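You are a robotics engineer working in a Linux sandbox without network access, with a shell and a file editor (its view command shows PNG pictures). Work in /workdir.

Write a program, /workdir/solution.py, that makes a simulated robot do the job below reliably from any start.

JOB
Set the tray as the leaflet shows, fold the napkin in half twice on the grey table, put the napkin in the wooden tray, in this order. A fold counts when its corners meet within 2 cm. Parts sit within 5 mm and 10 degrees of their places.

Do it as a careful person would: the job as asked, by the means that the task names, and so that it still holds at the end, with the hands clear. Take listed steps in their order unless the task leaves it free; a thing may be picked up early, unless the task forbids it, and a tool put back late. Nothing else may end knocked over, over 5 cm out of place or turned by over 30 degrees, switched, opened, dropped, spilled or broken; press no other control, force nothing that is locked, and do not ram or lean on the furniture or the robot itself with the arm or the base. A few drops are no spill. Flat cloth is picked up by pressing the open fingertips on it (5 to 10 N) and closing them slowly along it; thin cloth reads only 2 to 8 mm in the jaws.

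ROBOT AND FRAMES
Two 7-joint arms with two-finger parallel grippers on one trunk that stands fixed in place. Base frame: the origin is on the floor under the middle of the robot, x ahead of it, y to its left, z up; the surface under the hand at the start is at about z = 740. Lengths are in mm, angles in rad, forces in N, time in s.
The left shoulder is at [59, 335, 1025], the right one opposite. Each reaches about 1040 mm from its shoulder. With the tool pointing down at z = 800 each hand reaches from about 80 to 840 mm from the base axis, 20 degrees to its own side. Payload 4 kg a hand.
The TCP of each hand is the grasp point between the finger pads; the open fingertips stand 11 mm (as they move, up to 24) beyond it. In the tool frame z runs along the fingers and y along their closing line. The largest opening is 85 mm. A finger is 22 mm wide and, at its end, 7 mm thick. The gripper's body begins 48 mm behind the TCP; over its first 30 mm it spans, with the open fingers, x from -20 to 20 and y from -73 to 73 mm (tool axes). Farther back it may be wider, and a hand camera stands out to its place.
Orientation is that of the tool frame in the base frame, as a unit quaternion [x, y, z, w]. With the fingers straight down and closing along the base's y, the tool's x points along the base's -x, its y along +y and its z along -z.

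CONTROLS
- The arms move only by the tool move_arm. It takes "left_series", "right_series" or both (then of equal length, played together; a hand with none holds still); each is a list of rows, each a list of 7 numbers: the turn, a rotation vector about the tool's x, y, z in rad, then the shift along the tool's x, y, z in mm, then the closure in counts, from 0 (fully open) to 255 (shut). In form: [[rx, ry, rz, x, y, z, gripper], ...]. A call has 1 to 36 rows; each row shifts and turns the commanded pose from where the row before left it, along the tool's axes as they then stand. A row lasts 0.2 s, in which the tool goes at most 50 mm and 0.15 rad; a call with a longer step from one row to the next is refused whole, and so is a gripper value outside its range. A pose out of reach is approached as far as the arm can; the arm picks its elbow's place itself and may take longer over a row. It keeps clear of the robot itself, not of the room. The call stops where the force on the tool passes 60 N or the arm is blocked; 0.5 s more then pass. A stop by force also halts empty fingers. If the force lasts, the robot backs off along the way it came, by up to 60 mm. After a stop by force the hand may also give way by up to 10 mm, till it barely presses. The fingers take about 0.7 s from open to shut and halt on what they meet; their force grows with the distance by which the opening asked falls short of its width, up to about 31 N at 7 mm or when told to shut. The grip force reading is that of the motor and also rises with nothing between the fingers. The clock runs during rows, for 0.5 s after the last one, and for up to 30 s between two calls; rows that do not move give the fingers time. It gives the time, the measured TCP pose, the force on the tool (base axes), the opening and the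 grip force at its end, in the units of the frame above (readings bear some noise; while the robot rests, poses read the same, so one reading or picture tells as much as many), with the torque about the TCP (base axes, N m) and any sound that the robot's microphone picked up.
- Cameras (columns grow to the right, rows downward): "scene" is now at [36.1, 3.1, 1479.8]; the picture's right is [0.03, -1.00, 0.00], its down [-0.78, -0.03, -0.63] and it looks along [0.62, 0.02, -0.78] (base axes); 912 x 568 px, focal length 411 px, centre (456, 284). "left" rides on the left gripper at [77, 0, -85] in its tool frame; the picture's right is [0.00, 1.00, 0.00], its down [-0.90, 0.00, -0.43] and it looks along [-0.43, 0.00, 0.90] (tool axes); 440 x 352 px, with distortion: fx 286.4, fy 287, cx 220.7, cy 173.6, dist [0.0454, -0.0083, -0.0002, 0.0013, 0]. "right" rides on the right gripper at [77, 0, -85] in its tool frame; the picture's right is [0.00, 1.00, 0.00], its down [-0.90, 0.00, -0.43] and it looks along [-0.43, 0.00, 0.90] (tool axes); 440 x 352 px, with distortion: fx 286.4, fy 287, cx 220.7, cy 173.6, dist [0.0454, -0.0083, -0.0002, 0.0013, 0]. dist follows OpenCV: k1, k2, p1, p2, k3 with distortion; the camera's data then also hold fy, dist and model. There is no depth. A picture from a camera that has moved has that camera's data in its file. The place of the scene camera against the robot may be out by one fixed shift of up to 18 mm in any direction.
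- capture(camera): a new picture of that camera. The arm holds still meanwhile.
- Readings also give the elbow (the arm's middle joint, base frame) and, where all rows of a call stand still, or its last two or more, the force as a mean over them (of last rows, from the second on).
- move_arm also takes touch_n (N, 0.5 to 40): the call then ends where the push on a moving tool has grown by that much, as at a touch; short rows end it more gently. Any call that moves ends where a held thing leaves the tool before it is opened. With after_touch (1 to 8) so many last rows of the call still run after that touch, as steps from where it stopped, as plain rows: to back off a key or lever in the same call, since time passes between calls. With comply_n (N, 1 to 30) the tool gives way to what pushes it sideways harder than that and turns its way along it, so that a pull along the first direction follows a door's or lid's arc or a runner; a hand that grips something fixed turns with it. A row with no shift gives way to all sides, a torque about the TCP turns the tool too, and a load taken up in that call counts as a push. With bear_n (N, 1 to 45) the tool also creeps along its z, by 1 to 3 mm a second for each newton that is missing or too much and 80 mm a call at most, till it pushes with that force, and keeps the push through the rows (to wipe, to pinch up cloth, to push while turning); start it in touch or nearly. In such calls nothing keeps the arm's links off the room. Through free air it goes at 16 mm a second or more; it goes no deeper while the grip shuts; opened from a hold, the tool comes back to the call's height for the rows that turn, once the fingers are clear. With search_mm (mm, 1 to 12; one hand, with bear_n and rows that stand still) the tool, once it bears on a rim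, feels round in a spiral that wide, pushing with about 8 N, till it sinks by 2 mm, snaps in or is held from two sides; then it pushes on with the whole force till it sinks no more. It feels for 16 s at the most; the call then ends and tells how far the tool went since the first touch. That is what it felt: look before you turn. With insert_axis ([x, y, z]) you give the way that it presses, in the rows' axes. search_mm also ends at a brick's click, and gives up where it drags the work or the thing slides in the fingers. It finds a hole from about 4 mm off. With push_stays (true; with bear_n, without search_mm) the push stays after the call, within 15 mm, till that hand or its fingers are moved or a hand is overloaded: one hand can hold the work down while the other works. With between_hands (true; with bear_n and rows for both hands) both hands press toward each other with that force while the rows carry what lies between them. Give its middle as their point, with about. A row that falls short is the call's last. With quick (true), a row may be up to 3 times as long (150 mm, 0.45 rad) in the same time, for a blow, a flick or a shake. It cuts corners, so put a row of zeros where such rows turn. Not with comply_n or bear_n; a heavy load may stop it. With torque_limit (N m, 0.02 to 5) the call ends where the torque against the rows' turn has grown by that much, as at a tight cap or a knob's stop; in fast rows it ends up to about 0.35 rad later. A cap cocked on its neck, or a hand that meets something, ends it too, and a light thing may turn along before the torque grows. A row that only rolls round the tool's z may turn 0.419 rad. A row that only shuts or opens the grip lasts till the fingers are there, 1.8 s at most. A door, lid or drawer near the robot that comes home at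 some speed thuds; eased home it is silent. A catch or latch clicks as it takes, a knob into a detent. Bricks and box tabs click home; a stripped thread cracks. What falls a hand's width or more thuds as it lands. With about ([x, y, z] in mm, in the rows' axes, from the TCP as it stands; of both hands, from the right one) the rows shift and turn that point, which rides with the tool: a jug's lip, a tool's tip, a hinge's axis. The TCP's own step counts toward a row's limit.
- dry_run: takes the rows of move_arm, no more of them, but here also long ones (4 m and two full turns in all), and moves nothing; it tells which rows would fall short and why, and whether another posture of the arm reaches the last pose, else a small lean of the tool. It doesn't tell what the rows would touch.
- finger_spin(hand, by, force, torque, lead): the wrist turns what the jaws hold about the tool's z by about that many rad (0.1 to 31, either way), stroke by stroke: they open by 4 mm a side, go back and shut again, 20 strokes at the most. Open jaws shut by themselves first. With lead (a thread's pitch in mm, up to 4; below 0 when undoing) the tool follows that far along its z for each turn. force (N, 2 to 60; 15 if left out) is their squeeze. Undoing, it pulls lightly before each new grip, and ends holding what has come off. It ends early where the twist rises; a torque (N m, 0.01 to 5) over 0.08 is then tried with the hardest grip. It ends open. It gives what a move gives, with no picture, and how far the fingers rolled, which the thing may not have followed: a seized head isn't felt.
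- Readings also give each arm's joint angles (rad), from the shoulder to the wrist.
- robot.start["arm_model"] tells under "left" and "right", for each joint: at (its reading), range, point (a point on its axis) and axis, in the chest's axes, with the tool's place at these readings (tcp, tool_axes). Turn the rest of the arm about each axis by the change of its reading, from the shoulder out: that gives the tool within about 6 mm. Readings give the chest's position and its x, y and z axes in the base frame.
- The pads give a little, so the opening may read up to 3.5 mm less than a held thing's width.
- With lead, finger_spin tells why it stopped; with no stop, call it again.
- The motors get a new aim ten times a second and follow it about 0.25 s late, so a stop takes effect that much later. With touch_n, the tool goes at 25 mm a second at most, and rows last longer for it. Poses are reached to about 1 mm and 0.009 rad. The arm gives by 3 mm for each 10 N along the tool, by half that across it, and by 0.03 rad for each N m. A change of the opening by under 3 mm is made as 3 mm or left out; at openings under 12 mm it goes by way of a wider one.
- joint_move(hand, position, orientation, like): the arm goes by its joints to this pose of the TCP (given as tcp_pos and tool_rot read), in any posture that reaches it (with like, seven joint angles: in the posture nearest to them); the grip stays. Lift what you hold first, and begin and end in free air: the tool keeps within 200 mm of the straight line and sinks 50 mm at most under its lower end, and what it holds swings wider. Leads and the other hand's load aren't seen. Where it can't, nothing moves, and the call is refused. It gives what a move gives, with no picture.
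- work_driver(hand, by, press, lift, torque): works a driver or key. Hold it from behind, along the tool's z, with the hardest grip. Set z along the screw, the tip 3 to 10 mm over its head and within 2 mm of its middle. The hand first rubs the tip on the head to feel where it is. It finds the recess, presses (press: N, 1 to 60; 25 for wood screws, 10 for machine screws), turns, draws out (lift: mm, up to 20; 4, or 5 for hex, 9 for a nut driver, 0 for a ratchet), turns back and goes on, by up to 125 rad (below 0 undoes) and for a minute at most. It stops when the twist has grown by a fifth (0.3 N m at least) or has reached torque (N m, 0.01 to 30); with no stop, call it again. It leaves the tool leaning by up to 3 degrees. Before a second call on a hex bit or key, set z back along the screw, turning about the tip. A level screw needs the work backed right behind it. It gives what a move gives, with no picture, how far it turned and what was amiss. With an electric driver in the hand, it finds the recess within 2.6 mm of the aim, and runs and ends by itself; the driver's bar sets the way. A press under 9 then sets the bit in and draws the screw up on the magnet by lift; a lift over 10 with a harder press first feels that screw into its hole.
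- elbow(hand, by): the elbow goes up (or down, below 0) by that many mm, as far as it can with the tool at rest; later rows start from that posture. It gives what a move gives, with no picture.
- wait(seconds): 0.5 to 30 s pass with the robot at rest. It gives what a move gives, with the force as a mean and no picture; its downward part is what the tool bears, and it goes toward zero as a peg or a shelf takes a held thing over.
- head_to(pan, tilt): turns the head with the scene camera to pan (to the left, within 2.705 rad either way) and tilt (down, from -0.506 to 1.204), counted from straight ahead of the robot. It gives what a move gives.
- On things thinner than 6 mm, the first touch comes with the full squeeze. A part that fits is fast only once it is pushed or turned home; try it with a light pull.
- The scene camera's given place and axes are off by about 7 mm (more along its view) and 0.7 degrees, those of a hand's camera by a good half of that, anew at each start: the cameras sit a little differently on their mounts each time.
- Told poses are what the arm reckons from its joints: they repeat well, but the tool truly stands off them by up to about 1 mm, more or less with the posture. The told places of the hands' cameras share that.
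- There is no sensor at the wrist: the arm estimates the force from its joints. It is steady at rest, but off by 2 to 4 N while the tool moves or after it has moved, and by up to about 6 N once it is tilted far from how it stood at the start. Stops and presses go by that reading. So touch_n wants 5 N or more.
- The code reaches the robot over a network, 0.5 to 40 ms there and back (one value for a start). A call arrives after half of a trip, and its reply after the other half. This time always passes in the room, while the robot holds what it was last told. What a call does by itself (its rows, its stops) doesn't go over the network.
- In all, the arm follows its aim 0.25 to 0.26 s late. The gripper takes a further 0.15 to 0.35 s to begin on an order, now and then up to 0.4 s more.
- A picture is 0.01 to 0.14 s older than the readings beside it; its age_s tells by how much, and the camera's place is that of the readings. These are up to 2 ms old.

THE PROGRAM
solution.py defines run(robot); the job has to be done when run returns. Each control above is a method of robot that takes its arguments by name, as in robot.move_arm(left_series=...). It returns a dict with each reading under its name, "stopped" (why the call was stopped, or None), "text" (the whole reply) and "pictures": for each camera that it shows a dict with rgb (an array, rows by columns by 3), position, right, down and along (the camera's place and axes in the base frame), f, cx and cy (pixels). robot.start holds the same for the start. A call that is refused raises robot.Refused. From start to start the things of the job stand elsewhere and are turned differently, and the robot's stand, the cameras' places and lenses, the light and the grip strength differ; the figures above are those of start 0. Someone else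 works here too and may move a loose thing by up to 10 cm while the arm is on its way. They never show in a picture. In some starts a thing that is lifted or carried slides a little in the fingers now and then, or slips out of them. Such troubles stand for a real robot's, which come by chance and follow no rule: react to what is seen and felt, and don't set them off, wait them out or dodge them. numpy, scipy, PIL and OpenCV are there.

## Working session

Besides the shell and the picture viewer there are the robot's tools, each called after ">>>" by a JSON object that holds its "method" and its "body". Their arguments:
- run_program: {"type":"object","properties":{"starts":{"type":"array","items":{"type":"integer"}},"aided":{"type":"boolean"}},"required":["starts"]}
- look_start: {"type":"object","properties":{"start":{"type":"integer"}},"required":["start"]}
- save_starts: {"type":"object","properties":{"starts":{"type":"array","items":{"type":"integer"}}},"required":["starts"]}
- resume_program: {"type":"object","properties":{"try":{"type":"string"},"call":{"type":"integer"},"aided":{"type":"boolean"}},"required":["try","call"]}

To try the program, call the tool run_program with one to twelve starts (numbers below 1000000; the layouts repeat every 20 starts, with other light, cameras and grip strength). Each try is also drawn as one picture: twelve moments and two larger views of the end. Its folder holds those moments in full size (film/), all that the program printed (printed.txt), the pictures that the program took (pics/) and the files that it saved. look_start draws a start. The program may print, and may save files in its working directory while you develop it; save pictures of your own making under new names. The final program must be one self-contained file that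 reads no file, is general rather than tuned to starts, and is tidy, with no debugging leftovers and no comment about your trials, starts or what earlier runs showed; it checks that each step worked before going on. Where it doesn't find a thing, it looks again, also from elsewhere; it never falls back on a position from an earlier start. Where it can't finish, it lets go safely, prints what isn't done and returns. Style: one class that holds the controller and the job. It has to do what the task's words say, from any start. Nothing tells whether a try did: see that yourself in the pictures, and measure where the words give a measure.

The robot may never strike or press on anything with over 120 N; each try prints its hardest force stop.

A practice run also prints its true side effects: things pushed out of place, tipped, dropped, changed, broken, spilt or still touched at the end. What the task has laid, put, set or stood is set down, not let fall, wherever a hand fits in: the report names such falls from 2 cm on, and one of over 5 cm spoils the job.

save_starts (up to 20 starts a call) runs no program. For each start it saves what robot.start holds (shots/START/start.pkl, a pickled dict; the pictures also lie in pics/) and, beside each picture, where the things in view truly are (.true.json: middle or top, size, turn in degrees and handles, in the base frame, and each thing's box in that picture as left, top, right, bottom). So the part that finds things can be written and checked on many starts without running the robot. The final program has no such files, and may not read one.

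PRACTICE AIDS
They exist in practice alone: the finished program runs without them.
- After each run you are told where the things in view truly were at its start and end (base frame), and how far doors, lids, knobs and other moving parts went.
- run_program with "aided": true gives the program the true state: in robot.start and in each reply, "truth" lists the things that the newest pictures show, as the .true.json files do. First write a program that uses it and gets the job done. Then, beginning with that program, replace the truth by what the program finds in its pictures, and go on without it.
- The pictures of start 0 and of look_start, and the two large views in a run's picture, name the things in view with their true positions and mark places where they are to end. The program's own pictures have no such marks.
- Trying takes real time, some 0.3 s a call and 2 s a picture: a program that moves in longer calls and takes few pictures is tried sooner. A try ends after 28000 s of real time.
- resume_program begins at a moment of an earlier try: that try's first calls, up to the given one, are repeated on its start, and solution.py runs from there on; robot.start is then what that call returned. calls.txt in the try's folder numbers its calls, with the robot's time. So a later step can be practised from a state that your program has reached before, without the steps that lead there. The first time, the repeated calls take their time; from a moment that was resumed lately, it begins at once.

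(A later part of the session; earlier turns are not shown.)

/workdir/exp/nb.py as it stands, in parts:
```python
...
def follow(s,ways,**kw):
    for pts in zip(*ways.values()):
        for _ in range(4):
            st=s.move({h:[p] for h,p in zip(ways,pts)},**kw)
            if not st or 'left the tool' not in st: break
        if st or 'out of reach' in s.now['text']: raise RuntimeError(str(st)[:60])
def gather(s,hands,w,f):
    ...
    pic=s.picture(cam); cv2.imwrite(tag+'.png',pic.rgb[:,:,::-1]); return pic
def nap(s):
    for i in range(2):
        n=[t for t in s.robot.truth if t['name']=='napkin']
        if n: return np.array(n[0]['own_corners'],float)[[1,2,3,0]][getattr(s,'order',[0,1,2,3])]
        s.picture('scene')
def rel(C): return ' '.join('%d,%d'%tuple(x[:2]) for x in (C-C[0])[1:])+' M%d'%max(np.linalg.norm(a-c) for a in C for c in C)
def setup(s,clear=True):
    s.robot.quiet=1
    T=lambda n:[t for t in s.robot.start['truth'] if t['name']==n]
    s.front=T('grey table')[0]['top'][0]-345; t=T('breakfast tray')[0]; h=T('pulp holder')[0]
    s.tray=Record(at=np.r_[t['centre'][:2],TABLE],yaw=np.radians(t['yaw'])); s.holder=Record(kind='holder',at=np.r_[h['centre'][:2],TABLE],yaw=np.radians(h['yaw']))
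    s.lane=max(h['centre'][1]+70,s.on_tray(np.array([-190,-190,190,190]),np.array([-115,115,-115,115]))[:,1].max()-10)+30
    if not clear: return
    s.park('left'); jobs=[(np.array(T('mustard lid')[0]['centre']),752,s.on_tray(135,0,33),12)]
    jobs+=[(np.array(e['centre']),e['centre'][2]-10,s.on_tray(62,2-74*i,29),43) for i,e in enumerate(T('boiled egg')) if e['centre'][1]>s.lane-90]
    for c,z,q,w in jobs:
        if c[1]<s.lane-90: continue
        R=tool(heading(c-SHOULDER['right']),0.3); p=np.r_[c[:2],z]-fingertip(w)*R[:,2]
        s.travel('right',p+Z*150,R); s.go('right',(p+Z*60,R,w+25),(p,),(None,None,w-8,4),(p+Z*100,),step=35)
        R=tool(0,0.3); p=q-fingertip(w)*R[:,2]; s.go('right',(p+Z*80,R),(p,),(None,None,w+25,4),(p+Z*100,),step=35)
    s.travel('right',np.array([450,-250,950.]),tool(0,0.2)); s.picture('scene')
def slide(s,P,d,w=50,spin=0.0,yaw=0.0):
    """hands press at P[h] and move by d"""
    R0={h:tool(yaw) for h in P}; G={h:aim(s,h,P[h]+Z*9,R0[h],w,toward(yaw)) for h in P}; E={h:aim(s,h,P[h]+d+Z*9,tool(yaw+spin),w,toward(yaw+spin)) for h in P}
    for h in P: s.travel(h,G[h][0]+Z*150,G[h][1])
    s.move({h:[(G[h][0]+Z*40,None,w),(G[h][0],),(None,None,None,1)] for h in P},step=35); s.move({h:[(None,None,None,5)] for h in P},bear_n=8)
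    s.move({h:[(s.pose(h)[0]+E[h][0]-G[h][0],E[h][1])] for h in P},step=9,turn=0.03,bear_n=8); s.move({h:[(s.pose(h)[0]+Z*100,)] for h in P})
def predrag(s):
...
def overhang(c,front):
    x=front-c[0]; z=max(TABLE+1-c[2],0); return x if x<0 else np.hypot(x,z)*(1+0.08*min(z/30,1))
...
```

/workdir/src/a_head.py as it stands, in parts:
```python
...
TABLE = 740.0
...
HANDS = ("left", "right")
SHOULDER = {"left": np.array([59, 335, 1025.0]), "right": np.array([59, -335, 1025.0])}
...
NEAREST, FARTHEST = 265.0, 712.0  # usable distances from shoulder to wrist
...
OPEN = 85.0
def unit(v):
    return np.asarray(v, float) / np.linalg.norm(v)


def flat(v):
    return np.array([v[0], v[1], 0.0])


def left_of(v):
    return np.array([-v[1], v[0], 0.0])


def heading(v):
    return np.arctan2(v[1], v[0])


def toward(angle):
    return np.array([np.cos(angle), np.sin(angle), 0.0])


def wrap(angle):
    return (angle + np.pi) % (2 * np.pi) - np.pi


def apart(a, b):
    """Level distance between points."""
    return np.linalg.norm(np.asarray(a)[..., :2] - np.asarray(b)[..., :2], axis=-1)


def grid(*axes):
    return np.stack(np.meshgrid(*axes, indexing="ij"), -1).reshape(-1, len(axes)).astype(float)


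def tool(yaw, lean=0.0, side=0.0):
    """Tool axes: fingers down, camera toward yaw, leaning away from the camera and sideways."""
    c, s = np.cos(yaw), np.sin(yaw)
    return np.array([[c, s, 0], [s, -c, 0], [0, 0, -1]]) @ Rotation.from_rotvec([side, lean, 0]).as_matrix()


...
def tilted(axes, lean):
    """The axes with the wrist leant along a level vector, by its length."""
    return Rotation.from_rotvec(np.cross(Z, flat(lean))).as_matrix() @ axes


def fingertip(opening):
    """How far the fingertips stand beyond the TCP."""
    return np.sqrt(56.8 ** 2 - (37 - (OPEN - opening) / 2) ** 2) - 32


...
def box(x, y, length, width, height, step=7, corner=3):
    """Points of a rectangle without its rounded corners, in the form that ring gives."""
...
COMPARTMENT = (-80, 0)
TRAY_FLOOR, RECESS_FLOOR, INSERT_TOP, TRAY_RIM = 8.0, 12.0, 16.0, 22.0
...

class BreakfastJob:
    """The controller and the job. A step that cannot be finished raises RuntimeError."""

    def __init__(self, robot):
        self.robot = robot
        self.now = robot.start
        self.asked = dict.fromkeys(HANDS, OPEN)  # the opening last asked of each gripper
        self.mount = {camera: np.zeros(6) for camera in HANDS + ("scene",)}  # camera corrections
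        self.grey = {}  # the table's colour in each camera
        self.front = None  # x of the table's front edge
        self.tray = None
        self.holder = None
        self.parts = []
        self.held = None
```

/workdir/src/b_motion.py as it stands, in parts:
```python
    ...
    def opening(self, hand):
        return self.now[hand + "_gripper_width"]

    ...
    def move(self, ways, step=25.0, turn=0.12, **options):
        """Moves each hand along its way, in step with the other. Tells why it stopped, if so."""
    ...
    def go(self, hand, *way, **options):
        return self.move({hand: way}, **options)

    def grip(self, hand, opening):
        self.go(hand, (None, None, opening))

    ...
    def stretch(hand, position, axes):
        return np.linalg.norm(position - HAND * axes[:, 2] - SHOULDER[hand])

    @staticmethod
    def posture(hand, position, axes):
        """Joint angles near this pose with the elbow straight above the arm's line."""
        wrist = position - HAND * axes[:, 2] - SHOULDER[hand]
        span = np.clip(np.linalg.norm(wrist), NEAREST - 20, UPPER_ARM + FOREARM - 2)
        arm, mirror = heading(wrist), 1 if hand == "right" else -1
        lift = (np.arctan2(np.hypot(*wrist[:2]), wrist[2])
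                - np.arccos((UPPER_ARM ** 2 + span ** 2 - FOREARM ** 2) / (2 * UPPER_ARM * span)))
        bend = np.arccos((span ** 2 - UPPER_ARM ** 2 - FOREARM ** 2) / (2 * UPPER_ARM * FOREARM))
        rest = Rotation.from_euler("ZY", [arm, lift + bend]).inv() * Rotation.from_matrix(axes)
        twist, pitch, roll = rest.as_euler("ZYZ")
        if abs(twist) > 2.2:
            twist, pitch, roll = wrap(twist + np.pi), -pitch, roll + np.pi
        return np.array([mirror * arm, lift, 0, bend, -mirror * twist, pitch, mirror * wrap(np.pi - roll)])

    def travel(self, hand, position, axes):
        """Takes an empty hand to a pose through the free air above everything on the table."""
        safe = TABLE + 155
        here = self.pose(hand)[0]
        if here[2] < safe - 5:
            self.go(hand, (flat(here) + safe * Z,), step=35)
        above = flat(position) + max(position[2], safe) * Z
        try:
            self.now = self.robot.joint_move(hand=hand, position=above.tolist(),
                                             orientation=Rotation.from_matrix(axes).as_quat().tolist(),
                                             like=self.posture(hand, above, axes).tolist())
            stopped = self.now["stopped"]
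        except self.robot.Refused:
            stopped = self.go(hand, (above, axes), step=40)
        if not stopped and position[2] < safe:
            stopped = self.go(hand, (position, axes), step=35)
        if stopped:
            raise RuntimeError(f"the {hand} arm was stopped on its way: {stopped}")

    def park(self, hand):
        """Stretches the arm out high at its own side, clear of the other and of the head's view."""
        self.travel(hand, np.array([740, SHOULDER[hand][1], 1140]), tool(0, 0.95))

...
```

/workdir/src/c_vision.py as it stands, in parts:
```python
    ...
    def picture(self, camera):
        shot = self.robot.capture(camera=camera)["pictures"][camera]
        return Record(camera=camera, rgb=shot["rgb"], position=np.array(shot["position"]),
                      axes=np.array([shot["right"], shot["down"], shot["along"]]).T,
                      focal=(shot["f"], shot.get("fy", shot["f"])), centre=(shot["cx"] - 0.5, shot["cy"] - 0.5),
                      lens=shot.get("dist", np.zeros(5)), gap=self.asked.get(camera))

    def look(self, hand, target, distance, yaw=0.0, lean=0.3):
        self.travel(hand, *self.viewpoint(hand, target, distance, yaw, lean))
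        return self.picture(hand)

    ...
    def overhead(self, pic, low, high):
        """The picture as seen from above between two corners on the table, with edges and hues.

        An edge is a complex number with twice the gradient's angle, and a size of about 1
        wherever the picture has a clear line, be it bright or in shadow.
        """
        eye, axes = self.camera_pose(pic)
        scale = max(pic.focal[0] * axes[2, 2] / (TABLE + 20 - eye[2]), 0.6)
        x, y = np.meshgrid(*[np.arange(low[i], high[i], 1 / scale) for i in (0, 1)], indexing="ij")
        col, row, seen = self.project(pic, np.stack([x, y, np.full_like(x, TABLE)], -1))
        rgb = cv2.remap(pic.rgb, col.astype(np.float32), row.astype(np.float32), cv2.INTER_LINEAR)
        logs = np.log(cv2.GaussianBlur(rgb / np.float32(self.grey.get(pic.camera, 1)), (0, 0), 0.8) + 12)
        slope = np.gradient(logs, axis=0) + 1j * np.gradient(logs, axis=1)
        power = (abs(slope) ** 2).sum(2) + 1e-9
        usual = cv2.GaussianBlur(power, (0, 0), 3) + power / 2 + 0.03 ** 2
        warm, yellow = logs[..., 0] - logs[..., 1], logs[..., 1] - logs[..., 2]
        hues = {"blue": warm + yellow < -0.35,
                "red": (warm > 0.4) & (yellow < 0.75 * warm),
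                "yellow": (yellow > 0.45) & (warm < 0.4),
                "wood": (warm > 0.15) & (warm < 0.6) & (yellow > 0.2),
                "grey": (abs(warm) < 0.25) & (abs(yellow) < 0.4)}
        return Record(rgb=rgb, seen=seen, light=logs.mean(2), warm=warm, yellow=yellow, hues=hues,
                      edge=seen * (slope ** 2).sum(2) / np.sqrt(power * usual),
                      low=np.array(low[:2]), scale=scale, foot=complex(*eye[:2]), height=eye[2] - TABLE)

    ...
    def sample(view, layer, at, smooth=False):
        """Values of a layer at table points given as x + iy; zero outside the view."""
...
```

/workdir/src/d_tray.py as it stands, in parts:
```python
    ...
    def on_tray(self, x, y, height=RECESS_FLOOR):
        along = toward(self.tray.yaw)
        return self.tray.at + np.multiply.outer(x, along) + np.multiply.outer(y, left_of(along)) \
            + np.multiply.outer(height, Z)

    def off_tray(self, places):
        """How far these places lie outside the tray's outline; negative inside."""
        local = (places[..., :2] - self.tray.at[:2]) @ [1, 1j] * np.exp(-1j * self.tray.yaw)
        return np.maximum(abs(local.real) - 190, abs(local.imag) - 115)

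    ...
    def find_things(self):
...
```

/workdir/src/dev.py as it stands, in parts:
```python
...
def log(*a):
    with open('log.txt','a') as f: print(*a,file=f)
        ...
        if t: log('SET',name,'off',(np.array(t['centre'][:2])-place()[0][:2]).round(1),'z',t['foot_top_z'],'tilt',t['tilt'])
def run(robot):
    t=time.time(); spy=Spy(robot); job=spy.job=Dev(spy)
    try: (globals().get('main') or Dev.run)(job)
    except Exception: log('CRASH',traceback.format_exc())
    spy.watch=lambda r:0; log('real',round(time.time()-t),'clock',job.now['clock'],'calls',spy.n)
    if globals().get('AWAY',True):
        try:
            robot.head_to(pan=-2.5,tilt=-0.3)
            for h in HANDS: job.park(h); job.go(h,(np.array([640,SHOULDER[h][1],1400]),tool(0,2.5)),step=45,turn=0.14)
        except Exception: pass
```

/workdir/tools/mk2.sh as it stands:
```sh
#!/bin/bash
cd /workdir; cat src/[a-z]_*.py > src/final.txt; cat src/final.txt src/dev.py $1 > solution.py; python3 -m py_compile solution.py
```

View /workdir/view/a.png

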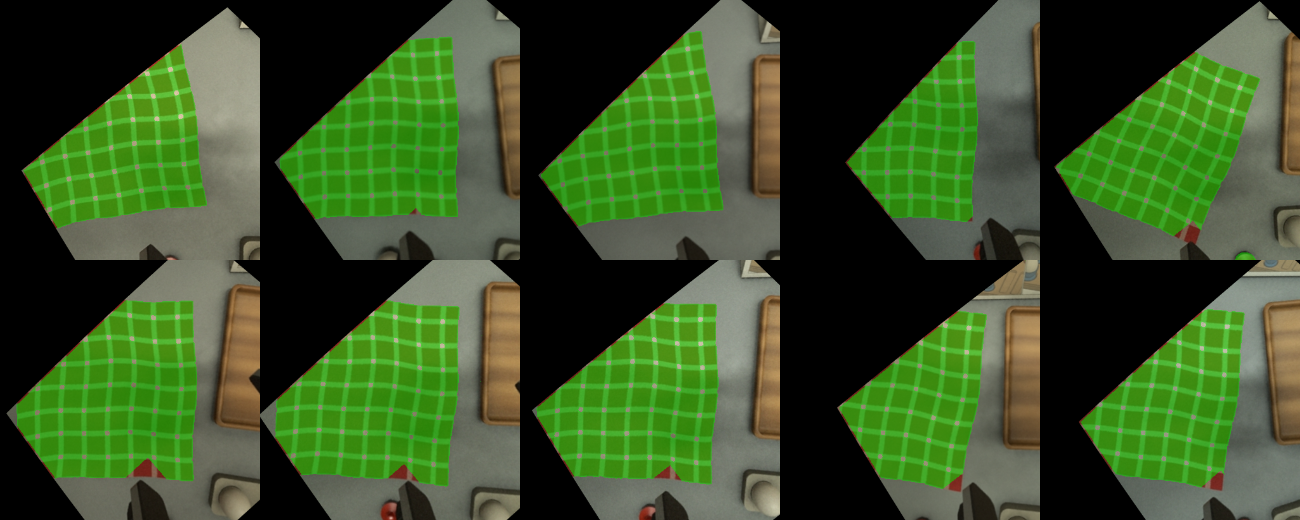

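```bash
cd /workdir; python3 - <<'E'
import re
def sub(f,a,b):
    s=open(f).read(); assert a in s,(f,a); open(f,'w').write(s.replace(a,b))
sub('src/a_head.py','''

class BreakfastJob:''','''
# The napkin.
NAPKIN = 303.0  # length of a side
PINCH, PRESS = 45.0, 8.0  # opening and force for pinching up a tuck
OVERHANG = 26.0  # how far corners stand over the table's edge to be clamped
CLAMP_DEPTH = 28.0  # how far the fingertips pass them
CLAMP_HEADING, CLAMP_LEAN = np.pi / 2 - 0.2, 0.9


class BreakfastJob:''')
sub('src/a_head.py','''        self.held = None
''','''        self.held = None
        self.lane = None  # y from which on the table is free for the napkin
''')
sub('src/a_head.py','''def fingertip(opening):''','''def pointing(direction, lean):
    """Tool axes with the fingers leaning out toward a direction, one of them above the other."""
    return tilted(tool(direction + np.pi / 2), -lean * toward(direction))


def fingertip(opening):''')
sub('src/b_motion.py','''    def posture(hand, position, axes):
        """Joint angles near this pose with the elbow straight above the arm's line."""''','''    def posture(hand, position, axes, most_twist):
        """Joint angles near this pose with the elbow straight above the arm's line.

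        The wrist bends the other way where the forearm would twist by more than most_twist.
        """''')
sub('src/b_motion.py','abs(twist) > 2.2','abs(twist) > most_twist')
sub('src/b_motion.py','''    def travel(self, hand, position, axes):
        """Takes an empty hand to a pose''','''    def travel(self, hand, position, axes, most_twist=2.2):
        """Takes a hand to a pose''')
sub('src/b_motion.py','self.posture(hand, above, axes)','self.posture(hand, above, axes, most_twist)')
sub('src/c_vision.py','''                "yellow": (yellow''','''                "cloth": (warm > 0.35) & (yellow < 0.4 * warm),
                "yellow": (yellow''')
E
cat > src/e_napkin.py <<'E'

    # ------------------------------------------------------------------ seeing the napkin

    def outline(self, pic, around, reach, height=0.0):
        """The napkin as this picture shows it within reach of a place, or None.

        Its corners run near right, near left, far left, far right. Lengths are those of its
        right and left side, widths those of its near and far side.
        """
        view = self.overhead(pic, around - reach, around + reach)
        kernel = np.ones((int(8 * view.scale) * 2 + 1,) * 2)
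        cloth = cv2.morphologyEx(np.uint8(view.hues["cloth"] & view.seen), cv2.MORPH_CLOSE, kernel)
        rims = cv2.findContours(cloth, cv2.RETR_EXTERNAL, cv2.CHAIN_APPROX_NONE)[0]
        rims = [rim for rim in rims if cv2.contourArea(rim) > (70 * view.scale) ** 2]
        if not rims:
            return None
        i, j = max(rims, key=cv2.contourArea)[:, 0, ::-1].T
        foot = np.array([view.foot.real, view.foot.imag])
        points = foot + (view.low + np.c_[i, j] / view.scale - foot) * (1 - height / view.height)
        yaw = wrap(4 * np.radians(cv2.minAreaRect(np.float32(points))[2])) / 4
        axes = np.array([toward(yaw), left_of(toward(yaw))])
        corners = []
        for signs in ((-1, -1), (-1, 1), (1, 1), (1, -1)):
            out = points @ axes[:, :2].T * signs
            corners.append(out[out.sum(1) > out.sum(1).max() - 20].max(0) * signs @ axes + TABLE * Z)
        corners = np.array(corners)
        return Record(corners=corners, middle=corners.mean(0), view=view,
                      yaw=heading(corners[2:].sum(0) - corners[:2].sum(0)),
                      lengths=apart(corners[[0, 1]], corners[[3, 2]]), widths=apart(corners[[0, 3]], corners[[1, 2]]),
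                      whole=cv2.erode(np.uint8(view.seen), np.ones((5, 5)), borderValue=0)[i, j].all())

    def spot_napkin(self):
        """The napkin's rough place, by the head's camera."""
        for pan in (0.3, 0.0, 0.6, -0.4):
            self.now = self.robot.head_to(pan=pan, tilt=0.95)
            napkin = self.outline(self.picture("scene"), np.array([self.front + 300, 100, TABLE]), 560)
            if napkin:
                return napkin.middle
        raise RuntimeError("the napkin was not found")

    def see_napkin(self, around, distance, height=0.0):
        """Measures the napkin with the right camera, which looks again till it sees all of it."""
        for _ in range(4):
            target = around - 0.21 * distance * Y
            pic = self.look("right", target, distance, np.pi / 2 - heading(target - SHOULDER["right"]), 0.6)
            napkin = self.outline(pic, around, 320, height)
            if napkin and napkin.whole:
                return napkin
            around, distance = napkin.middle if napkin else self.spot_napkin(), min(distance + 70, 540)
        raise RuntimeError("the napkin could not be seen whole")

    @staticmethod
    def folds(napkin):
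        """How often the napkin is neatly folded in half, by its outline; None if it lies otherwise."""
        for count, (length, width) in enumerate(NAPKIN / np.array([(1, 1), (1, 2), (2, 2)])):
            if abs(np.r_[napkin.lengths - length, napkin.widths - width]).max() < 20:
                return count
        return None

    def lies_as_seen(self, napkin):
        """Whether the right camera still shows the napkin's checks where they were measured."""
        view = self.overhead(self.picture("right"), napkin.middle - 220, napkin.middle + 220)
        at = (napkin.middle[:2] + grid(*[np.arange(-200, 200, 4)] * 2)) @ [1, 1j]
        at = at[self.sample(view, view.seen, at) & self.sample(napkin.view, napkin.view.seen, at)]
        before, now = (self.sample(each, each.hues["cloth"], at) for each in (napkin.view, view))
        return (before != now).sum() < 0.25 * before.sum()

    # ------------------------------------------------------------------ handling cloth

    def reach(self, hand, point, axes, opening=0.0, sway=None):
        """The pose with the fingertips at the point, leant along sway as far as the arm needs."""
        sway = unit(flat(SHOULDER[hand] - point if sway is None else sway))
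        for lean in sorted(np.arange(-1.2, 1.2, 0.02), key=abs):
            leant = tilted(axes, lean * sway)
            position = point - fingertip(opening) * leant[:, 2]
            if NEAREST < self.stretch(hand, position, leant) < FARTHEST:
                return position, leant
        raise RuntimeError(f"the napkin is out of the {hand} arm's reach")

    @staticmethod
    def lower_tip_at(point, axes, opening):
        """The pose with the lower one of the two fingertips at the point."""
        downward = -np.sign(axes[2, 1]) * axes[:, 1]
        return point - fingertip(opening) * axes[:, 2] - downward * opening / 2, axes

    def tips(self, hand):
        """Where the shut fingertips are."""
        position, axes = self.pose(hand)
        return position + fingertip(0) * axes[:, 2]

    def has_cloth(self, *hands):
        return all(self.opening(hand) > 0.8 for hand in hands)

    def follow(self, stages, step):
        """Takes held cloth through stages, each a pose for one hand or both.

        Cloth that goes slack reads as a lost load; the hands then just go on.
        """
        for stage in stages:
            for _ in range(4):
                stopped = self.move({hand: [pose] for hand, pose in stage.items()}, step=step)
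                if not stopped or "left the tool" not in stopped:
                    break
            if stopped or "out of reach" in self.now["text"]:
                raise RuntimeError(f"the arms could not go on with the napkin: {stopped or 'out of reach'}")

    def press(self, poses, opening):
        """Sets the open fingertips down from above these poses and bears on the cloth."""
        self.move({hand: [(position + 40 * Z, axes, opening), (position,), ()]
                   for hand, (position, axes) in poses.items()}, step=35)
        self.move({hand: [(None, None, None, 5)] for hand in poses}, bear_n=PRESS)

    def lift_off(self, *hands):
        self.move({hand: [(self.pose(hand)[0] + 100 * Z,), (None, None, OPEN)] for hand in hands})

    def drag(self, way, opening):
        """The left hand presses on the cloth and slides it along a way of points and yaws."""
        poses = [self.reach("left", point + 9 * Z, tool(yaw), opening, toward(yaw)) for point, yaw in way]
        self.travel("left", poses[0][0] + 150 * Z, poses[0][1])
        self.press({"left": poses[0]}, opening)
        sunk = (self.pose("left")[0] - poses[0][0]) * Z
        self.go("left", *[(position + sunk, axes) for position, axes in poses[1:]], step=9, turn=0.05, bear_n=PRESS)
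        self.lift_off("left")
        self.park("left")

    def pinch(self, poses):
        """Pinches up a tuck at each pose. After a miss it spreads the cloth out again."""
        openings = [*np.linspace(PINCH, 13, 9), 0]
        self.press(poses, PINCH)
        self.move({hand: [(None, None, opening) for opening in openings[1:]] + [(None, None, None, 2)]
                   for hand in poses}, bear_n=PRESS)
        if self.has_cloth(*poses):
            return True
        self.move({hand: [(None, None, opening) for opening in openings[-2::-1]] for hand in poses}, bear_n=PRESS)
        self.lift_off(*poses)
        return False

    def clamp(self, y):
        """The right hand takes the corners that stand over the table's edge at y, by their faces."""
        def pose(ahead, height, opening=64):
            return self.lower_tip_at(point + ahead * toward(CLAMP_HEADING) + height * Z, axes, opening) + (opening,)

        point, axes = np.array([self.front - 16, y + CLAMP_DEPTH, TABLE]), pointing(CLAMP_HEADING, CLAMP_LEAN)
        self.travel("right", pose(-40, 140)[0], axes, most_twist=np.pi / 2)
        if not (self.go("right", pose(-42, -5), pose(-42, -38)) or self.go("right", pose(-6, -38), pose(0, -2), step=12)):
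            self.go("right", *[pose(0, -2, opening) for opening in np.repeat((48, 32, 16), 2)], (None, None, 0))
            if self.has_cloth("right"):
                return True
        self.go("right", pose(0, -12, 30), pose(-42, -12, 30), pose(-42, 140, OPEN))
        return False

    def unclamp(self, *way):
        """Opens the right hand over its lower finger and draws that out by these shifts."""
        start, axes = self.tips("right"), self.pose("right")[1]
        self.go("right", self.lower_tip_at(start, axes, 14), (None, None, 14))
        self.go("right", *[self.lower_tip_at(start + shift, axes, 14) for shift in way], step=9)
        self.grip("right", OPEN)

    # ------------------------------------------------------------------ folding the napkin

    def place_for_folding(self, napkin):
        """Middle and yaw for the open napkin at which the hands reach its near and far side."""
        near, yaw = napkin.corners[:2].mean(0), 0.1
        y = np.clip(near[1], self.lane + 120, self.lane + 140)
        reach = SHOULDER["right"][0] - 15 + np.sqrt((FARTHEST - 17) ** 2 - (y - SHOULDER["right"][1]) ** 2)
        return np.array([max(self.front + 20, min(near[0], reach)), y, TABLE]) + NAPKIN / 2 * toward(yaw), yaw

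    def shift_napkin(self, napkin, middle, yaw):
        """Drags the open napkin there, by the spot at which it also turns most nearly as it should."""
        plans = []
        for spot in np.r_[-125 + 1j * np.arange(-110, 70, 10), np.arange(-110, 30, 10) - 125j]:
            start = napkin.middle + abs(spot) * toward(np.angle(spot) + napkin.yaw)
            shift = middle + abs(spot) * toward(np.angle(spot) + yaw) - start
            turned = napkin.yaw
            for _ in range(10):
                lever = abs(spot) * left_of(toward(np.angle(spot) + turned))
                turned += lever @ shift / 10 / ((0.383 * NAPKIN) ** 2 + abs(spot) ** 2)
            cost = abs(turned - yaw) - 0.1 * unit(start - napkin.middle) @ unit(shift)
            plans.append((cost, [(start, napkin.yaw), (start + shift, turned)]))
        self.drag(min(plans, key=lambda plan: plan[0])[1], 50)

    def fold_first(self, napkin):
        """Lifts the open napkin by its middle line, so that it hangs in half, and lays it down so."""
        def stage(middle, yaw, height):
            return {hand: self.reach(hand, middle + side * (half + 2) * toward(yaw) + height * Z, tool(yaw), sway=X)
                    for hand, side in zip(HANDS, (1, -1))}

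        middle, yaw = napkin.middle, napkin.yaw
        half, hang = napkin.lengths.mean() / 2 - 15, (NAPKIN - PINCH) / 2
        poses = {hand: self.reach(hand, middle + side * half * toward(yaw) + 10 * Z, tool(yaw), PINCH, toward(yaw))
                 for hand, side in zip(HANDS, (1, -1))}
        self.travel("left", poses["left"][0] + 150 * Z, poses["left"][1])
        self.travel("right", poses["right"][0] + 140 * Z - 110 * Y, poses["right"][1])
        if not self.lies_as_seen(napkin) or not self.pinch(poses):
            return
        self.follow([stage(middle, yaw, height) for height in (30, hang + 30)], 15)
        edge = np.array([max(self.front + 5, 290) + NAPKIN / 2, max(self.lane - 20, 100), TABLE])
        arc = ((-5, hang + 25), (10, hang), (60, hang - 35), (hang + 2, 30), (hang + 15, 12), (hang + 25, 8))
        self.follow([stage(edge + y * Y, 0, height) for y, height in arc], 13)
        self.move({hand: [(None, None, 30)] for hand in HANDS})
        self.follow([stage(edge + (hang + 45) * Y, 0, height) for height in (50, 90)], 20)
        self.go("right", (self.pose("right")[0] + 80 * Z - 150 * Y, None, OPEN), step=35)
        self.grip("left", OPEN)

    def pull_over_edge(self, strip):
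        """The left hand pulls the strip by its tuck till the near corners overhang. Gives the strip then."""
        self.go("left", (self.pose("left")[0] + 8 * Z,))
        for _ in range(3):
            strip = self.see_napkin(strip.middle, 310)
            near, far = strip.corners[[0, 3]]
            short = (far - (NAPKIN + 2) * unit(far - near))[0] - (self.front - OVERHANG)
            if short < 4:
                break
            tuck = flat(self.tips("left")) + short * (0.4 * Y - X) + (TABLE + 8) * Z
            self.follow([{"left": self.reach("left", tuck, self.pose("left")[1], sway=X)}], 9)
        return strip

    def fold_second(self, strip):
        """Turns the strip's near half over like a page: the left hand holds the crease, the right the corners."""
        def stage(point, turn):
            right = pointing(CLAMP_HEADING, CLAMP_LEAN) @ Rotation.from_rotvec(0.86 * turn * Z).as_matrix()
            tuck = point + span * Y + 20 * np.cos(turn) * X - (20 * np.sin(turn) + 5 * (turn > 3)) * Z
            return {"right": self.reach("right", point, right),
                    "left": self.reach("left", tuck, tilted(tool(np.pi / 2), 0.2 * turn / np.pi * X), sway=X)}

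        along = unit(strip.corners[3] - strip.corners[0])
        point = strip.corners[0] + (PINCH / 2 + 1) * along + (NAPKIN / 2 - 16) * left_of(along)
        pose = self.reach("left", point + 9 * Z, tool(heading(left_of(along))), PINCH, left_of(along))
        self.travel("left", pose[0] + 150 * Z, pose[1])
        if not self.pinch({"left": pose}):
            return
        for _ in range(2):
            strip = self.pull_over_edge(strip)
            if self.clamp(strip.corners[0, 1] + 1):
                break
        else:
            raise RuntimeError("the napkin's corners could not be taken")
        start, end = flat(self.tips("right")) + TABLE * Z, strip.corners[3] - 2 * X + (CLAMP_DEPTH + 7) * Y
        span, length = self.tips("left")[1] - start[1] + 3, end[0] - start[0]
        rise = ((10, 40, 0.3), (0.2 * length, 100, 0.9), (0.4 * length, 125, 1.5), (0.6 * length, 115, 2.1))
        self.follow([stage(start + x * X + height * Z, turn) for x, height, turn in rise], 15)
        fall = (((-75, 0, 75), 2.6), ((-33, -8, 35), 2.9), ((-18, -8, 15), np.pi))
        self.follow([stage(end + shift, turn) for shift, turn in fall], 12)
        self.unclamp(4 * Z - 43 * toward(CLAMP_HEADING), 70 * Z - 55 * toward(CLAMP_HEADING))
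        self.smooth_tuck()

    def smooth_tuck(self):
        """The left hand lets its tuck go and strokes it flat, just above the cloth below."""
        def pose(x, height):
            return self.reach("left", tuck + x * X + (9 + height) * Z, tool(np.pi / 2), sway=X)

        tuck, position = flat(self.tips("left")) + TABLE * Z, self.pose("left")[0]
        self.go("left", (position + 6 * Z,), (None, None, 40), (position + 45 * Z,))
        self.go("left", (*pose(-25, 40), 0), (None, None, None, 2))
        self.go("left", pose(-25, 0), (None, None, None, 2), pose(65, 0), step=8)
        self.lift_off("left")

    def fold_napkin(self):
        """Folds till the napkin lies in quarters, looking after each move. Gives it as it then lies."""
        tray = self.on_tray(*box(0, 0, 380, 230, 0, corner=0).T[:3])
        self.lane = max(self.holder.at[1] + 100, tray[:, 1].max() + 20)
        self.park("left")
        napkin = self.see_napkin(self.spot_napkin(), 470)
        for _ in range(9):
            folds, around, distance = self.folds(napkin), napkin.middle, 470
            if folds == 2:
                return napkin
            if folds == 1:
                self.fold_second(napkin)
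                around, distance = napkin.middle + 50 * X, 280
            elif folds == 0:
                around, yaw = self.place_for_folding(napkin)
                if apart(around, napkin.middle) > 30 or abs(yaw - napkin.yaw) > 0.2:
                    self.shift_napkin(napkin, around, yaw)
                else:
                    self.fold_first(napkin)
                    around, distance = self.tips("left") * Y + np.array([max(self.front, 285) + 155, -100, TABLE]), 310
            else:
                break
            self.park("left")
            napkin = self.see_napkin(around, distance)
        raise RuntimeError("the napkin does not lie neatly folded")

    # ------------------------------------------------------------------ stowing the napkin

    def turn_to_edge(self, square):
        """Slides the folded napkin a quarter turn round, so that its loose corners overhang."""
        start = square.corners[3] + (NAPKIN / 4 + 4) * np.array([-1, 1, 0])
        goal = np.array([self.front - OVERHANG + NAPKIN / 4, max(self.lane + 100, 220), TABLE])
        yaws = np.linspace(0.8, 0.8 - np.pi / 2, 6)
        self.drag([(point + 12 * left_of(toward(yaw)), yaw) for point, yaw in zip(np.linspace(start, goal, 6), yaws)], 80)
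        return self.see_napkin(goal, 280)

    def lay_in_tray(self):
        """Lifts the clamped napkin by its corners and lays it down across the compartment."""
        def stage(point, direction, lean):
            return {"right": self.reach("right", point, pointing(direction, lean))}

        hang, start = 185, flat(self.tips("right")) + TABLE * Z
        self.follow([stage(start + x * unit(X + Y) + height * Z, CLAMP_HEADING, CLAMP_LEAN)
                     for x, height in ((15, 35), (60, 130), (70, hang + 110))], 18)
        left = wrap(2 * self.tray.yaw + np.pi) / 2 + np.pi / 2
        ahead, direction = toward(left - np.pi / 2), left - 0.2
        end = self.on_tray(*COMPARTMENT, TRAY_FLOOR)
        return end
E
sed -n '/^def carry/,/^S=/p' exp/nb.py | sed -n 7,9p
```

```text
    follow(s,{'right':[pose(Pr+D*15+Z*35,a,0.9),pose(Pr+D*60+Z*130,a,0.9),pose(Pr+D*70+Z*(H+110),a,0.9)]},step=18); snap(s,'scene','c1')
    c=s.on_tray(-80,0,TRAY_FLOOR); a1=wrap(2*(s.tray.yaw+np.pi/2))/2; u=toward(a1); v=-left_of(u); D=unit(u+v); end=c-u*(76-38)-v*(76-10); a1-=0.2
    s.travel('right',*pose(np.array([s.front+100,s.lane,TABLE+H+110]),a1,0.3)); follow(s,{'right':[pose(end+D*(H+extra)+Z*(H+100),a1,0.3),pose(end+D*(H+extra)+Z*(H+10),a1,0.3)]},step=22); snap(s,'scene','c2')
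```

```bash
cd /workdir; python3 - <<'E'
s=open('src/e_napkin.py').read()
s=s[:s.index('    def turn_to_edge')]+'''    def slide_to_edge(self, square, turn):
        """Slides the folded napkin, turning it, till its near side overhangs. Gives it as it then lies."""
        goal = np.array([self.front - OVERHANG + NAPKIN / 4, max(self.lane + 100, 220), TABLE])
        for _ in range(3):
            start = square.corners[3] + (NAPKIN / 4 + 3) * np.sqrt(2) * toward(square.yaw + 3 * np.pi / 4)
            if not turn and abs(start - goal)[0] < 7 and abs(square.yaw) < 0.15:
                break
            yaws = np.linspace(0, turn - square.yaw, 6) - turn / 2
            self.drag([(point + 12 * left_of(toward(yaw)), yaw)
                       for point, yaw in zip(np.linspace(start, goal, 6), yaws)], 80)
            square, turn = self.see_napkin(goal, 280), 0
        return square

    def lay_in_tray(self):
        """Lifts the clamped napkin by its corners and lays it down across the compartment."""
        def stage(point, direction, lean):
            return {"right": self.reach("right", point, pointing(direction, lean))}

        hang, start = 185, flat(self.tips("right")) + TABLE * Z
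        self.follow([stage(start + x * unit(X + Y) + height * Z, CLAMP_HEADING, CLAMP_LEAN)
                     for x, height in ((15, 35), (60, 130), (70, hang + 110))], 18)
        yaw = wrap(2 * self.tray.yaw + np.pi) / 2
        end = self.on_tray(*COMPARTMENT, TRAY_FLOOR) - 38 * toward(yaw) + 66 * left_of(toward(yaw))
        above = np.array([self.front + 100, self.lane, TABLE + hang + 110])
        self.travel("right", *stage(above, yaw - 0.2, 0.3)["right"])
        arc = ((hang + 12, hang + 100, 0.3), (hang + 12, hang + 10, 0.3), (hang, hang, 0.3),
               (hang - 45, hang - 35, 0.3), (20, 32, 0.5), (0, 12, 0.5))
        stages = [stage(end + x * toward(yaw - np.pi / 4) + height * Z, yaw - 0.2, lean) for x, height, lean in arc]
        self.follow(stages[:2], 22)
        self.follow(stages[2:], 13)
        self.unclamp(*[height * Z - x * toward(yaw - 0.2) for x, height in ((25, 6), (50, 35), (50, 90))])

    def stow_napkin(self):
        """Carries the folded napkin into the tray's compartment by its four loose corners."""
        square = self.napkin
        for turn in (-np.pi / 2, 0, 0):
            square = self.slide_to_edge(square, turn)
            if self.clamp(square.corners[0, 1] + 3):
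                break
            square = self.see_napkin(square.middle, 280)
        else:
            raise RuntimeError("the folded napkin could not be taken")
        self.lay_in_tray()
        square = self.see_napkin(self.on_tray(*COMPARTMENT, 0), 280, TRAY_FLOOR)
        if self.folds(square) != 2 or self.off_tray(square.corners).max() > 0:
            raise RuntimeError("the napkin does not lie neatly in the tray")
'''
s=s.replace('''looking after each move. Gives it as it then lies."""''','''looking after each move."""''').replace('''                return napkin
            if folds == 1''','''                self.napkin = napkin
                return
            if folds == 1''')
open('src/e_napkin.py','w').write(s)
s=open('src/a_head.py').read().replace("        self.lane = None","        self.napkin = None\n        self.lane = None"); open('src/a_head.py','w').write(s)
E
cat > src/z_tail.py <<'E'

    # ------------------------------------------------------------------ the job

    def withdraw(self):
        """Sets down whatever the hands still hold and takes them away."""
        holding = [hand for hand in HANDS if self.asked[hand] == 0]
        if holding:
            self.move({hand: [(flat(self.pose(hand)[0]) + (TABLE + 30) * Z,)] for hand in holding}, touch_n=8)
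            self.move({hand: [(None, None, min(self.opening(hand) + 18, OPEN))] for hand in holding})
            self.lift_off(*holding)
        for hand in reversed(HANDS):
            self.park(hand)

    def run(self):
        steps = {"finding the things": self.find_things, "setting the tray": self.set_tray,
                 "folding the napkin": self.fold_napkin, "putting the napkin in the tray": self.stow_napkin}
        try:
            for name, step in list(steps.items()):
                step()
                del steps[name]
        except (RuntimeError, self.robot.Refused) as trouble:
            print(f"Not done: {', '.join(steps)} ({trouble}).")
        try:
            self.withdraw()
        except (RuntimeError, self.robot.Refused) as trouble:
            print(f"The hands could not be taken away ({trouble}).")


def run(robot):
    BreakfastJob(robot).run()
E
python3 - <<'E'
s=open('/workdir/src/dev.py').read()
s=s.replace('''def run(robot):
    t=time''','''    def nap(s):
        n=[t for t in s.robot.truth if t['name']=='napkin']
        return np.array(n[0]['own_corners'],float) if n else None
    def napinfo(s,n=None):
        K=s.nap()
        if K is None: return ''
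        D=np.linalg.norm(K[:,None]-K,axis=2); P=np.sort(D[np.triu_indices(4,1)]); o=' M%d'%P[-1] if P[-1]<100 else ' m%d,%d'%(P[0],P[1]) if P[0]<100 else ''
        if n is not None:
            for c in n.corners:
                near=K[apart(K,c)<45]
                if len(near): o+=' (%d,%d)'%tuple((near.mean(0)-c)[:2].round())
        return o
    def see_napkin(s,*a):
        k=s.robot.k; n=super().see_napkin(*a); log('N p%d%s f%s'%(s.robot.k-1,'+'*(s.robot.k-k-1),s.folds(n)),(n.middle[:2]-[s.front,0]).round().astype(int),'%.2f'%n.yaw,np.r_[n.lengths,n.widths].round().astype(int),s.napinfo(n)); return n
    def pinch(s,p):
        r=super().pinch(p); log('N pinch',r,*[s.opening(h) for h in p]); return r
    def lies_as_seen(s,n):
        r=super().lies_as_seen(n)
        if not r: log('N NOT as seen')
        return r
    def clamp(s,y):
        r=super().clamp(y); s.robot.capture(camera='right'); K=s.nap(); o=''
        if K is not None: I=(K-s.tips('right'))@s.pose('right')[1]; o=I[np.linalg.norm(I,axis=1)<80][:,[0,2]].round().astype(int).ravel()
        log('N clamp',r,s.opening('right'),o); return r
    def unclamp(s,*a): log('N unclamp',s.opening('right'),np.round(s.now['right_joint angles'][4:],1)); super().unclamp(*a)
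def run(robot):
    t=time''')
open('/workdir/src/dev.py','w').write(s)
E
cat > exp/n2.py <<'E'
def main(s):
    s.robot.quiet=1
    T=lambda n:[t for t in s.robot.start['truth'] if t['name']==n]
    s.find_parts=lambda:0; s.find_things(); h=T('pulp holder')[0]; log('N front',round(s.front-T('grey table')[0]['top'][0]+345,1)); s.front=T('grey table')[0]['top'][0]-345
    s.holder=Record(kind='holder',at=np.r_[h['centre'][:2],TABLE],yaw=np.radians(h['yaw'])); lane=h['centre'][1]+100
    jobs=[(np.array(T('mustard lid')[0]['centre']),752,s.on_tray(135,0,33),12)]
    jobs+=[(np.array(e['centre']),e['centre'][2]-10,s.on_tray(62,2-74*i,29),43) for i,e in enumerate(T('boiled egg'))]
    for c,z,q,w in jobs:
        if c[1]<lane-90: continue
        R=tool(heading(c-SHOULDER['right']),0.3); p=np.r_[c[:2],z]-fingertip(w)*R[:,2]
        s.travel('right',p+Z*150,R); s.go('right',(p+Z*60,R,w+25),(p,),(None,None,w-8,4),(p+Z*100,),step=35)
        R=tool(0,0.3); p=q-fingertip(w)*R[:,2]; s.go('right',(p+Z*80,R),(p,),(None,None,w+25,4),(p+Z*100,),(None,None,OPEN),step=35)
    s.find_things=s.set_tray=lambda:0; s.run()
E
cat > tools/nl.sh <<'E'
#!/bin/bash
for d in /workdir/runs/$1_*; do echo "== ${d##*start} $(grep ^real $d/log.txt) $(cat $d/printed.txt | head -3 | cut -c1-200)"; grep -E "${2:-^N |stopped|Error|SHORT|refused}" $d/log.txt | sed 's/^N //' | tr -s ' '| cut -c1-130; done
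E
chmod +x tools/nl.sh; tools/mk2.sh exp/n2.py
```

```text
(no output)
```

>>> {"method": "run_program", "body": {"starts": [0,17,4,5], "aided": true}}

```text
start 0: the program ran to its end; ended at 346 s after 147 calls; force stops 0; side effects: none; picture: runs/045_start0/film.png
truly, at the start (base frame, mm): breakfast tray middle [717.0, -252.0, 751.0], turned 100.0 degrees; egg cup middle [463.0, -140.0, 758.0], turned 90.0 degrees; boiled egg middle [499.0, 12.0, 772.0], turned 90.0 degrees; egg cup middle [531.0, -153.0, 758.0], turned 90.0 degrees; boiled egg middle [499.0, -62.0, 772.0], turned 90.0 degrees; egg spoon middle [493.0, -227.0, 748.0], turned -84.0 degrees; egg spoon middle [472.0, -289.0, 748.0], turned 102.0 degrees; salt pot middle [469.0, -373.0, 768.0], turned -24.0 degrees; pepper pot middle [415.0, -359.0, 768.0], turned 13.0 degrees; mustard pot middle [536.0, -370.0, 757.0], turned -4.0 degrees; mustard lid middle [480.0, 159.0, 754.0], turned 70.0 degrees; napkin middle [710.0, 268.0, 740.0], its own corners [[528.0, 395.0, 741.0], [582.0, 97.0, 741.0], [882.0, 146.0, 741.0], [827.0, 444.0, 741.0]], 100% lying open; grey table top [747.0, 34.0, 740.0], turned 90.0 degrees; wooden tray top [731.0, -330.0, 748.0], turned 100.0 degrees; pulp holder middle [499.0, -25.0, 749.0], turned 90.0 degrees
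truly, at the end (base frame, mm): breakfast tray middle [717.0, -252.0, 751.0], turned 100.0 degrees; boiled egg middle [703.0, -191.0, 780.0], turned 50.0 degrees; boiled egg middle [499.0, -62.0, 772.0], turned 90.0 degrees; mustard lid middle [691.0, -119.0, 772.0], turned 20.0 degrees; napkin middle [729.0, -326.0, 751.0], its own corners [[649.0, -264.0, 751.0], [647.0, -269.0, 751.0], [647.0, -265.0, 750.0], [650.0, -266.0, 749.0]], 28% lying open

start 17: the program ran to its end; ended at 354 s after 147 calls; force stops 0; side effects: none; picture: runs/045_start17/film.png
truly, at the start (base frame, mm): breakfast tray middle [722.0, -145.0, 751.0], turned -88.0 degrees; egg cup middle [541.0, -78.0, 758.0], turned 63.0 degrees; boiled egg middle [456.0, 61.0, 772.0], turned 94.0 degrees; egg cup middle [485.0, -376.0, 758.0], turned -67.0 degrees; boiled egg middle [460.0, -91.0, 768.0], turned -125.0 degrees; egg spoon middle [511.0, -180.0, 748.0], turned -95.0 degrees; egg spoon middle [528.0, -271.0, 748.0], turned -102.0 degrees; salt pot middle [555.0, -339.0, 768.0], turned 70.0 degrees; pepper pot middle [441.0, -313.0, 768.0], turned 86.0 degrees; mustard pot middle [671.0, -387.0, 757.0], turned 81.0 degrees; mustard lid middle [459.0, 150.0, 754.0], turned -66.0 degrees; napkin middle [691.0, 238.0, 740.0], its own corners [[545.0, 406.0, 741.0], [525.0, 104.0, 741.0], [828.0, 78.0, 741.0], [848.0, 379.0, 741.0]], 100% lying open; grey table top [747.0, 34.0, 740.0], turned 90.0 degrees; wooden tray top [719.0, -65.0, 748.0], turned -88.0 degrees; pulp holder middle [458.0, 24.0, 749.0], turned 94.0 degrees
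truly, at the end (base frame, mm): breakfast tray middle [722.0, -145.0, 751.0], turned -88.0 degrees; egg cup middle [541.0, -78.0, 758.0], turned 63.0 degrees; boiled egg middle [727.0, -206.0, 780.0], turned 49.0 degrees; boiled egg middle [460.0, -91.0, 768.0], turned -125.0 degrees; egg spoon middle [511.0, -180.0, 748.0], turned -95.0 degrees; mustard lid middle [728.0, -280.0, 772.0], turned -116.0 degrees; napkin middle [718.0, -59.0, 751.0], its own corners [[652.0, 17.0, 751.0], [643.0, 9.0, 750.0], [650.0, 13.0, 750.0], [654.0, 13.0, 749.0]], 26% lying open; grey table top [747.0, 34.0, 740.0], turned 90.0 degrees

start 4: the program ran to its end; ended at 330 s after 143 calls; force stops 0; side effects: none; picture: runs/045_start4/film.png
truly, at the start (base frame, mm): breakfast tray middle [572.0, -165.0, 751.0], turned -84.0 degrees; egg cup middle [310.0, -127.0, 758.0], turned 23.0 degrees; boiled egg middle [369.0, 46.0, 772.0], turned 89.0 degrees; egg cup middle [399.0, -145.0, 758.0], turned 91.0 degrees; boiled egg middle [289.0, 62.0, 768.0], turned -154.0 degrees; egg spoon middle [369.0, -223.0, 748.0], turned -90.0 degrees; egg spoon middle [355.0, -280.0, 748.0], turned -89.0 degrees; salt pot middle [351.0, -337.0, 768.0], turned 45.0 degrees; pepper pot middle [273.0, -414.0, 768.0], turned 68.0 degrees; mustard pot middle [371.0, -397.0, 757.0], turned 17.0 degrees; mustard lid middle [305.0, 192.0, 754.0], turned 4.0 degrees; napkin middle [570.0, 256.0, 740.0], its own corners [[405.0, 405.0, 741.0], [421.0, 103.0, 741.0], [725.0, 113.0, 741.0], [709.0, 415.0, 741.0]], 100% lying open; grey table top [597.0, 34.0, 740.0], turned 90.0 degrees; wooden tray top [564.0, -86.0, 748.0], turned -84.0 degrees; pulp holder middle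 [368.0, 9.0, 749.0], turned 89.0 degrees; breakfast leaflet middle [828.0, -180.0, 873.0], turned -91.0 degrees
truly, at the end (base frame, mm): breakfast tray middle [572.0, -165.0, 751.0], turned -84.0 degrees; boiled egg middle [580.0, -228.0, 780.0], turned 39.0 degrees; egg cup middle [399.0, -145.0, 758.0], turned 91.0 degrees; boiled egg middle [507.0, -233.0, 780.0], turned 146.0 degrees; mustard lid middle [584.0, -300.0, 772.0], turned -61.0 degrees; napkin middle [561.0, -85.0, 751.0], its own corners [[484.0, -17.0, 755.0], [485.0, -19.0, 750.0], [488.0, -18.0, 750.0], [496.0, -9.0, 749.0]], 27% lying open; grey table top [597.0, 34.0, 740.0], turned 90.0 degrees; wooden tray top [564.0, -86.0, 748.0], turned -84.0 degrees

start 5: the program ran to its end; ended at 355 s after 151 calls; force stops 0; side effects: none; picture: runs/045_start5/film.png
truly, at the start (base frame, mm): breakfast tray middle [644.0, -90.0, 751.0], turned 87.0 degrees; egg cup middle [410.0, -52.0, 758.0], turned 84.0 degrees; boiled egg middle [449.0, 97.0, 772.0], turned 69.0 degrees; egg cup middle [481.0, -54.0, 758.0], turned 90.0 degrees; boiled egg middle [412.0, 276.0, 768.0], turned -155.0 degrees; egg spoon middle [445.0, -116.0, 748.0], turned -92.0 degrees; egg spoon middle [436.0, -166.0, 748.0], turned -96.0 degrees; salt pot middle [449.0, -222.0, 768.0], turned 5.0 degrees; pepper pot middle [387.0, -270.0, 768.0], turned -178.0 degrees; mustard pot middle [452.0, -294.0, 757.0], turned -106.0 degrees; mustard lid middle [411.0, 200.0, 754.0], turned -10.0 degrees; napkin middle [635.0, 379.0, 740.0], its own corners [[461.0, 516.0, 741.0], [497.0, 216.0, 741.0], [799.0, 247.0, 741.0], [763.0, 547.0, 741.0]], 100% lying open; grey table top [697.0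, 134.0, 740.0], turned 90.0 degrees; wooden tray top [640.0, -170.0, 748.0], turned 87.0 degrees; pulp holder middle [436.0, 62.0, 749.0], turned 69.0 degrees
truly, at the end (base frame, mm): breakfast tray middle [644.0, -90.0, 751.0], turned 87.0 degrees; boiled egg middle [646.0, -29.0, 780.0], turned 19.0 degrees; egg cup middle [481.0, -54.0, 758.0], turned 90.0 degrees; boiled egg middle [719.0, -33.0, 780.0], turned 144.0 degrees; mustard lid middle [652.0, 46.0, 772.0], turned -69.0 degrees; napkin middle [640.0, -165.0, 751.0], its own corners [[574.0, -90.0, 751.0], [572.0, -94.0, 750.0], [571.0, -89.0, 749.0], [575.0, -88.0, 749.0]], 27% lying open; grey table top [697.0, 134.0, 740.0], turned 90.0 degrees
```

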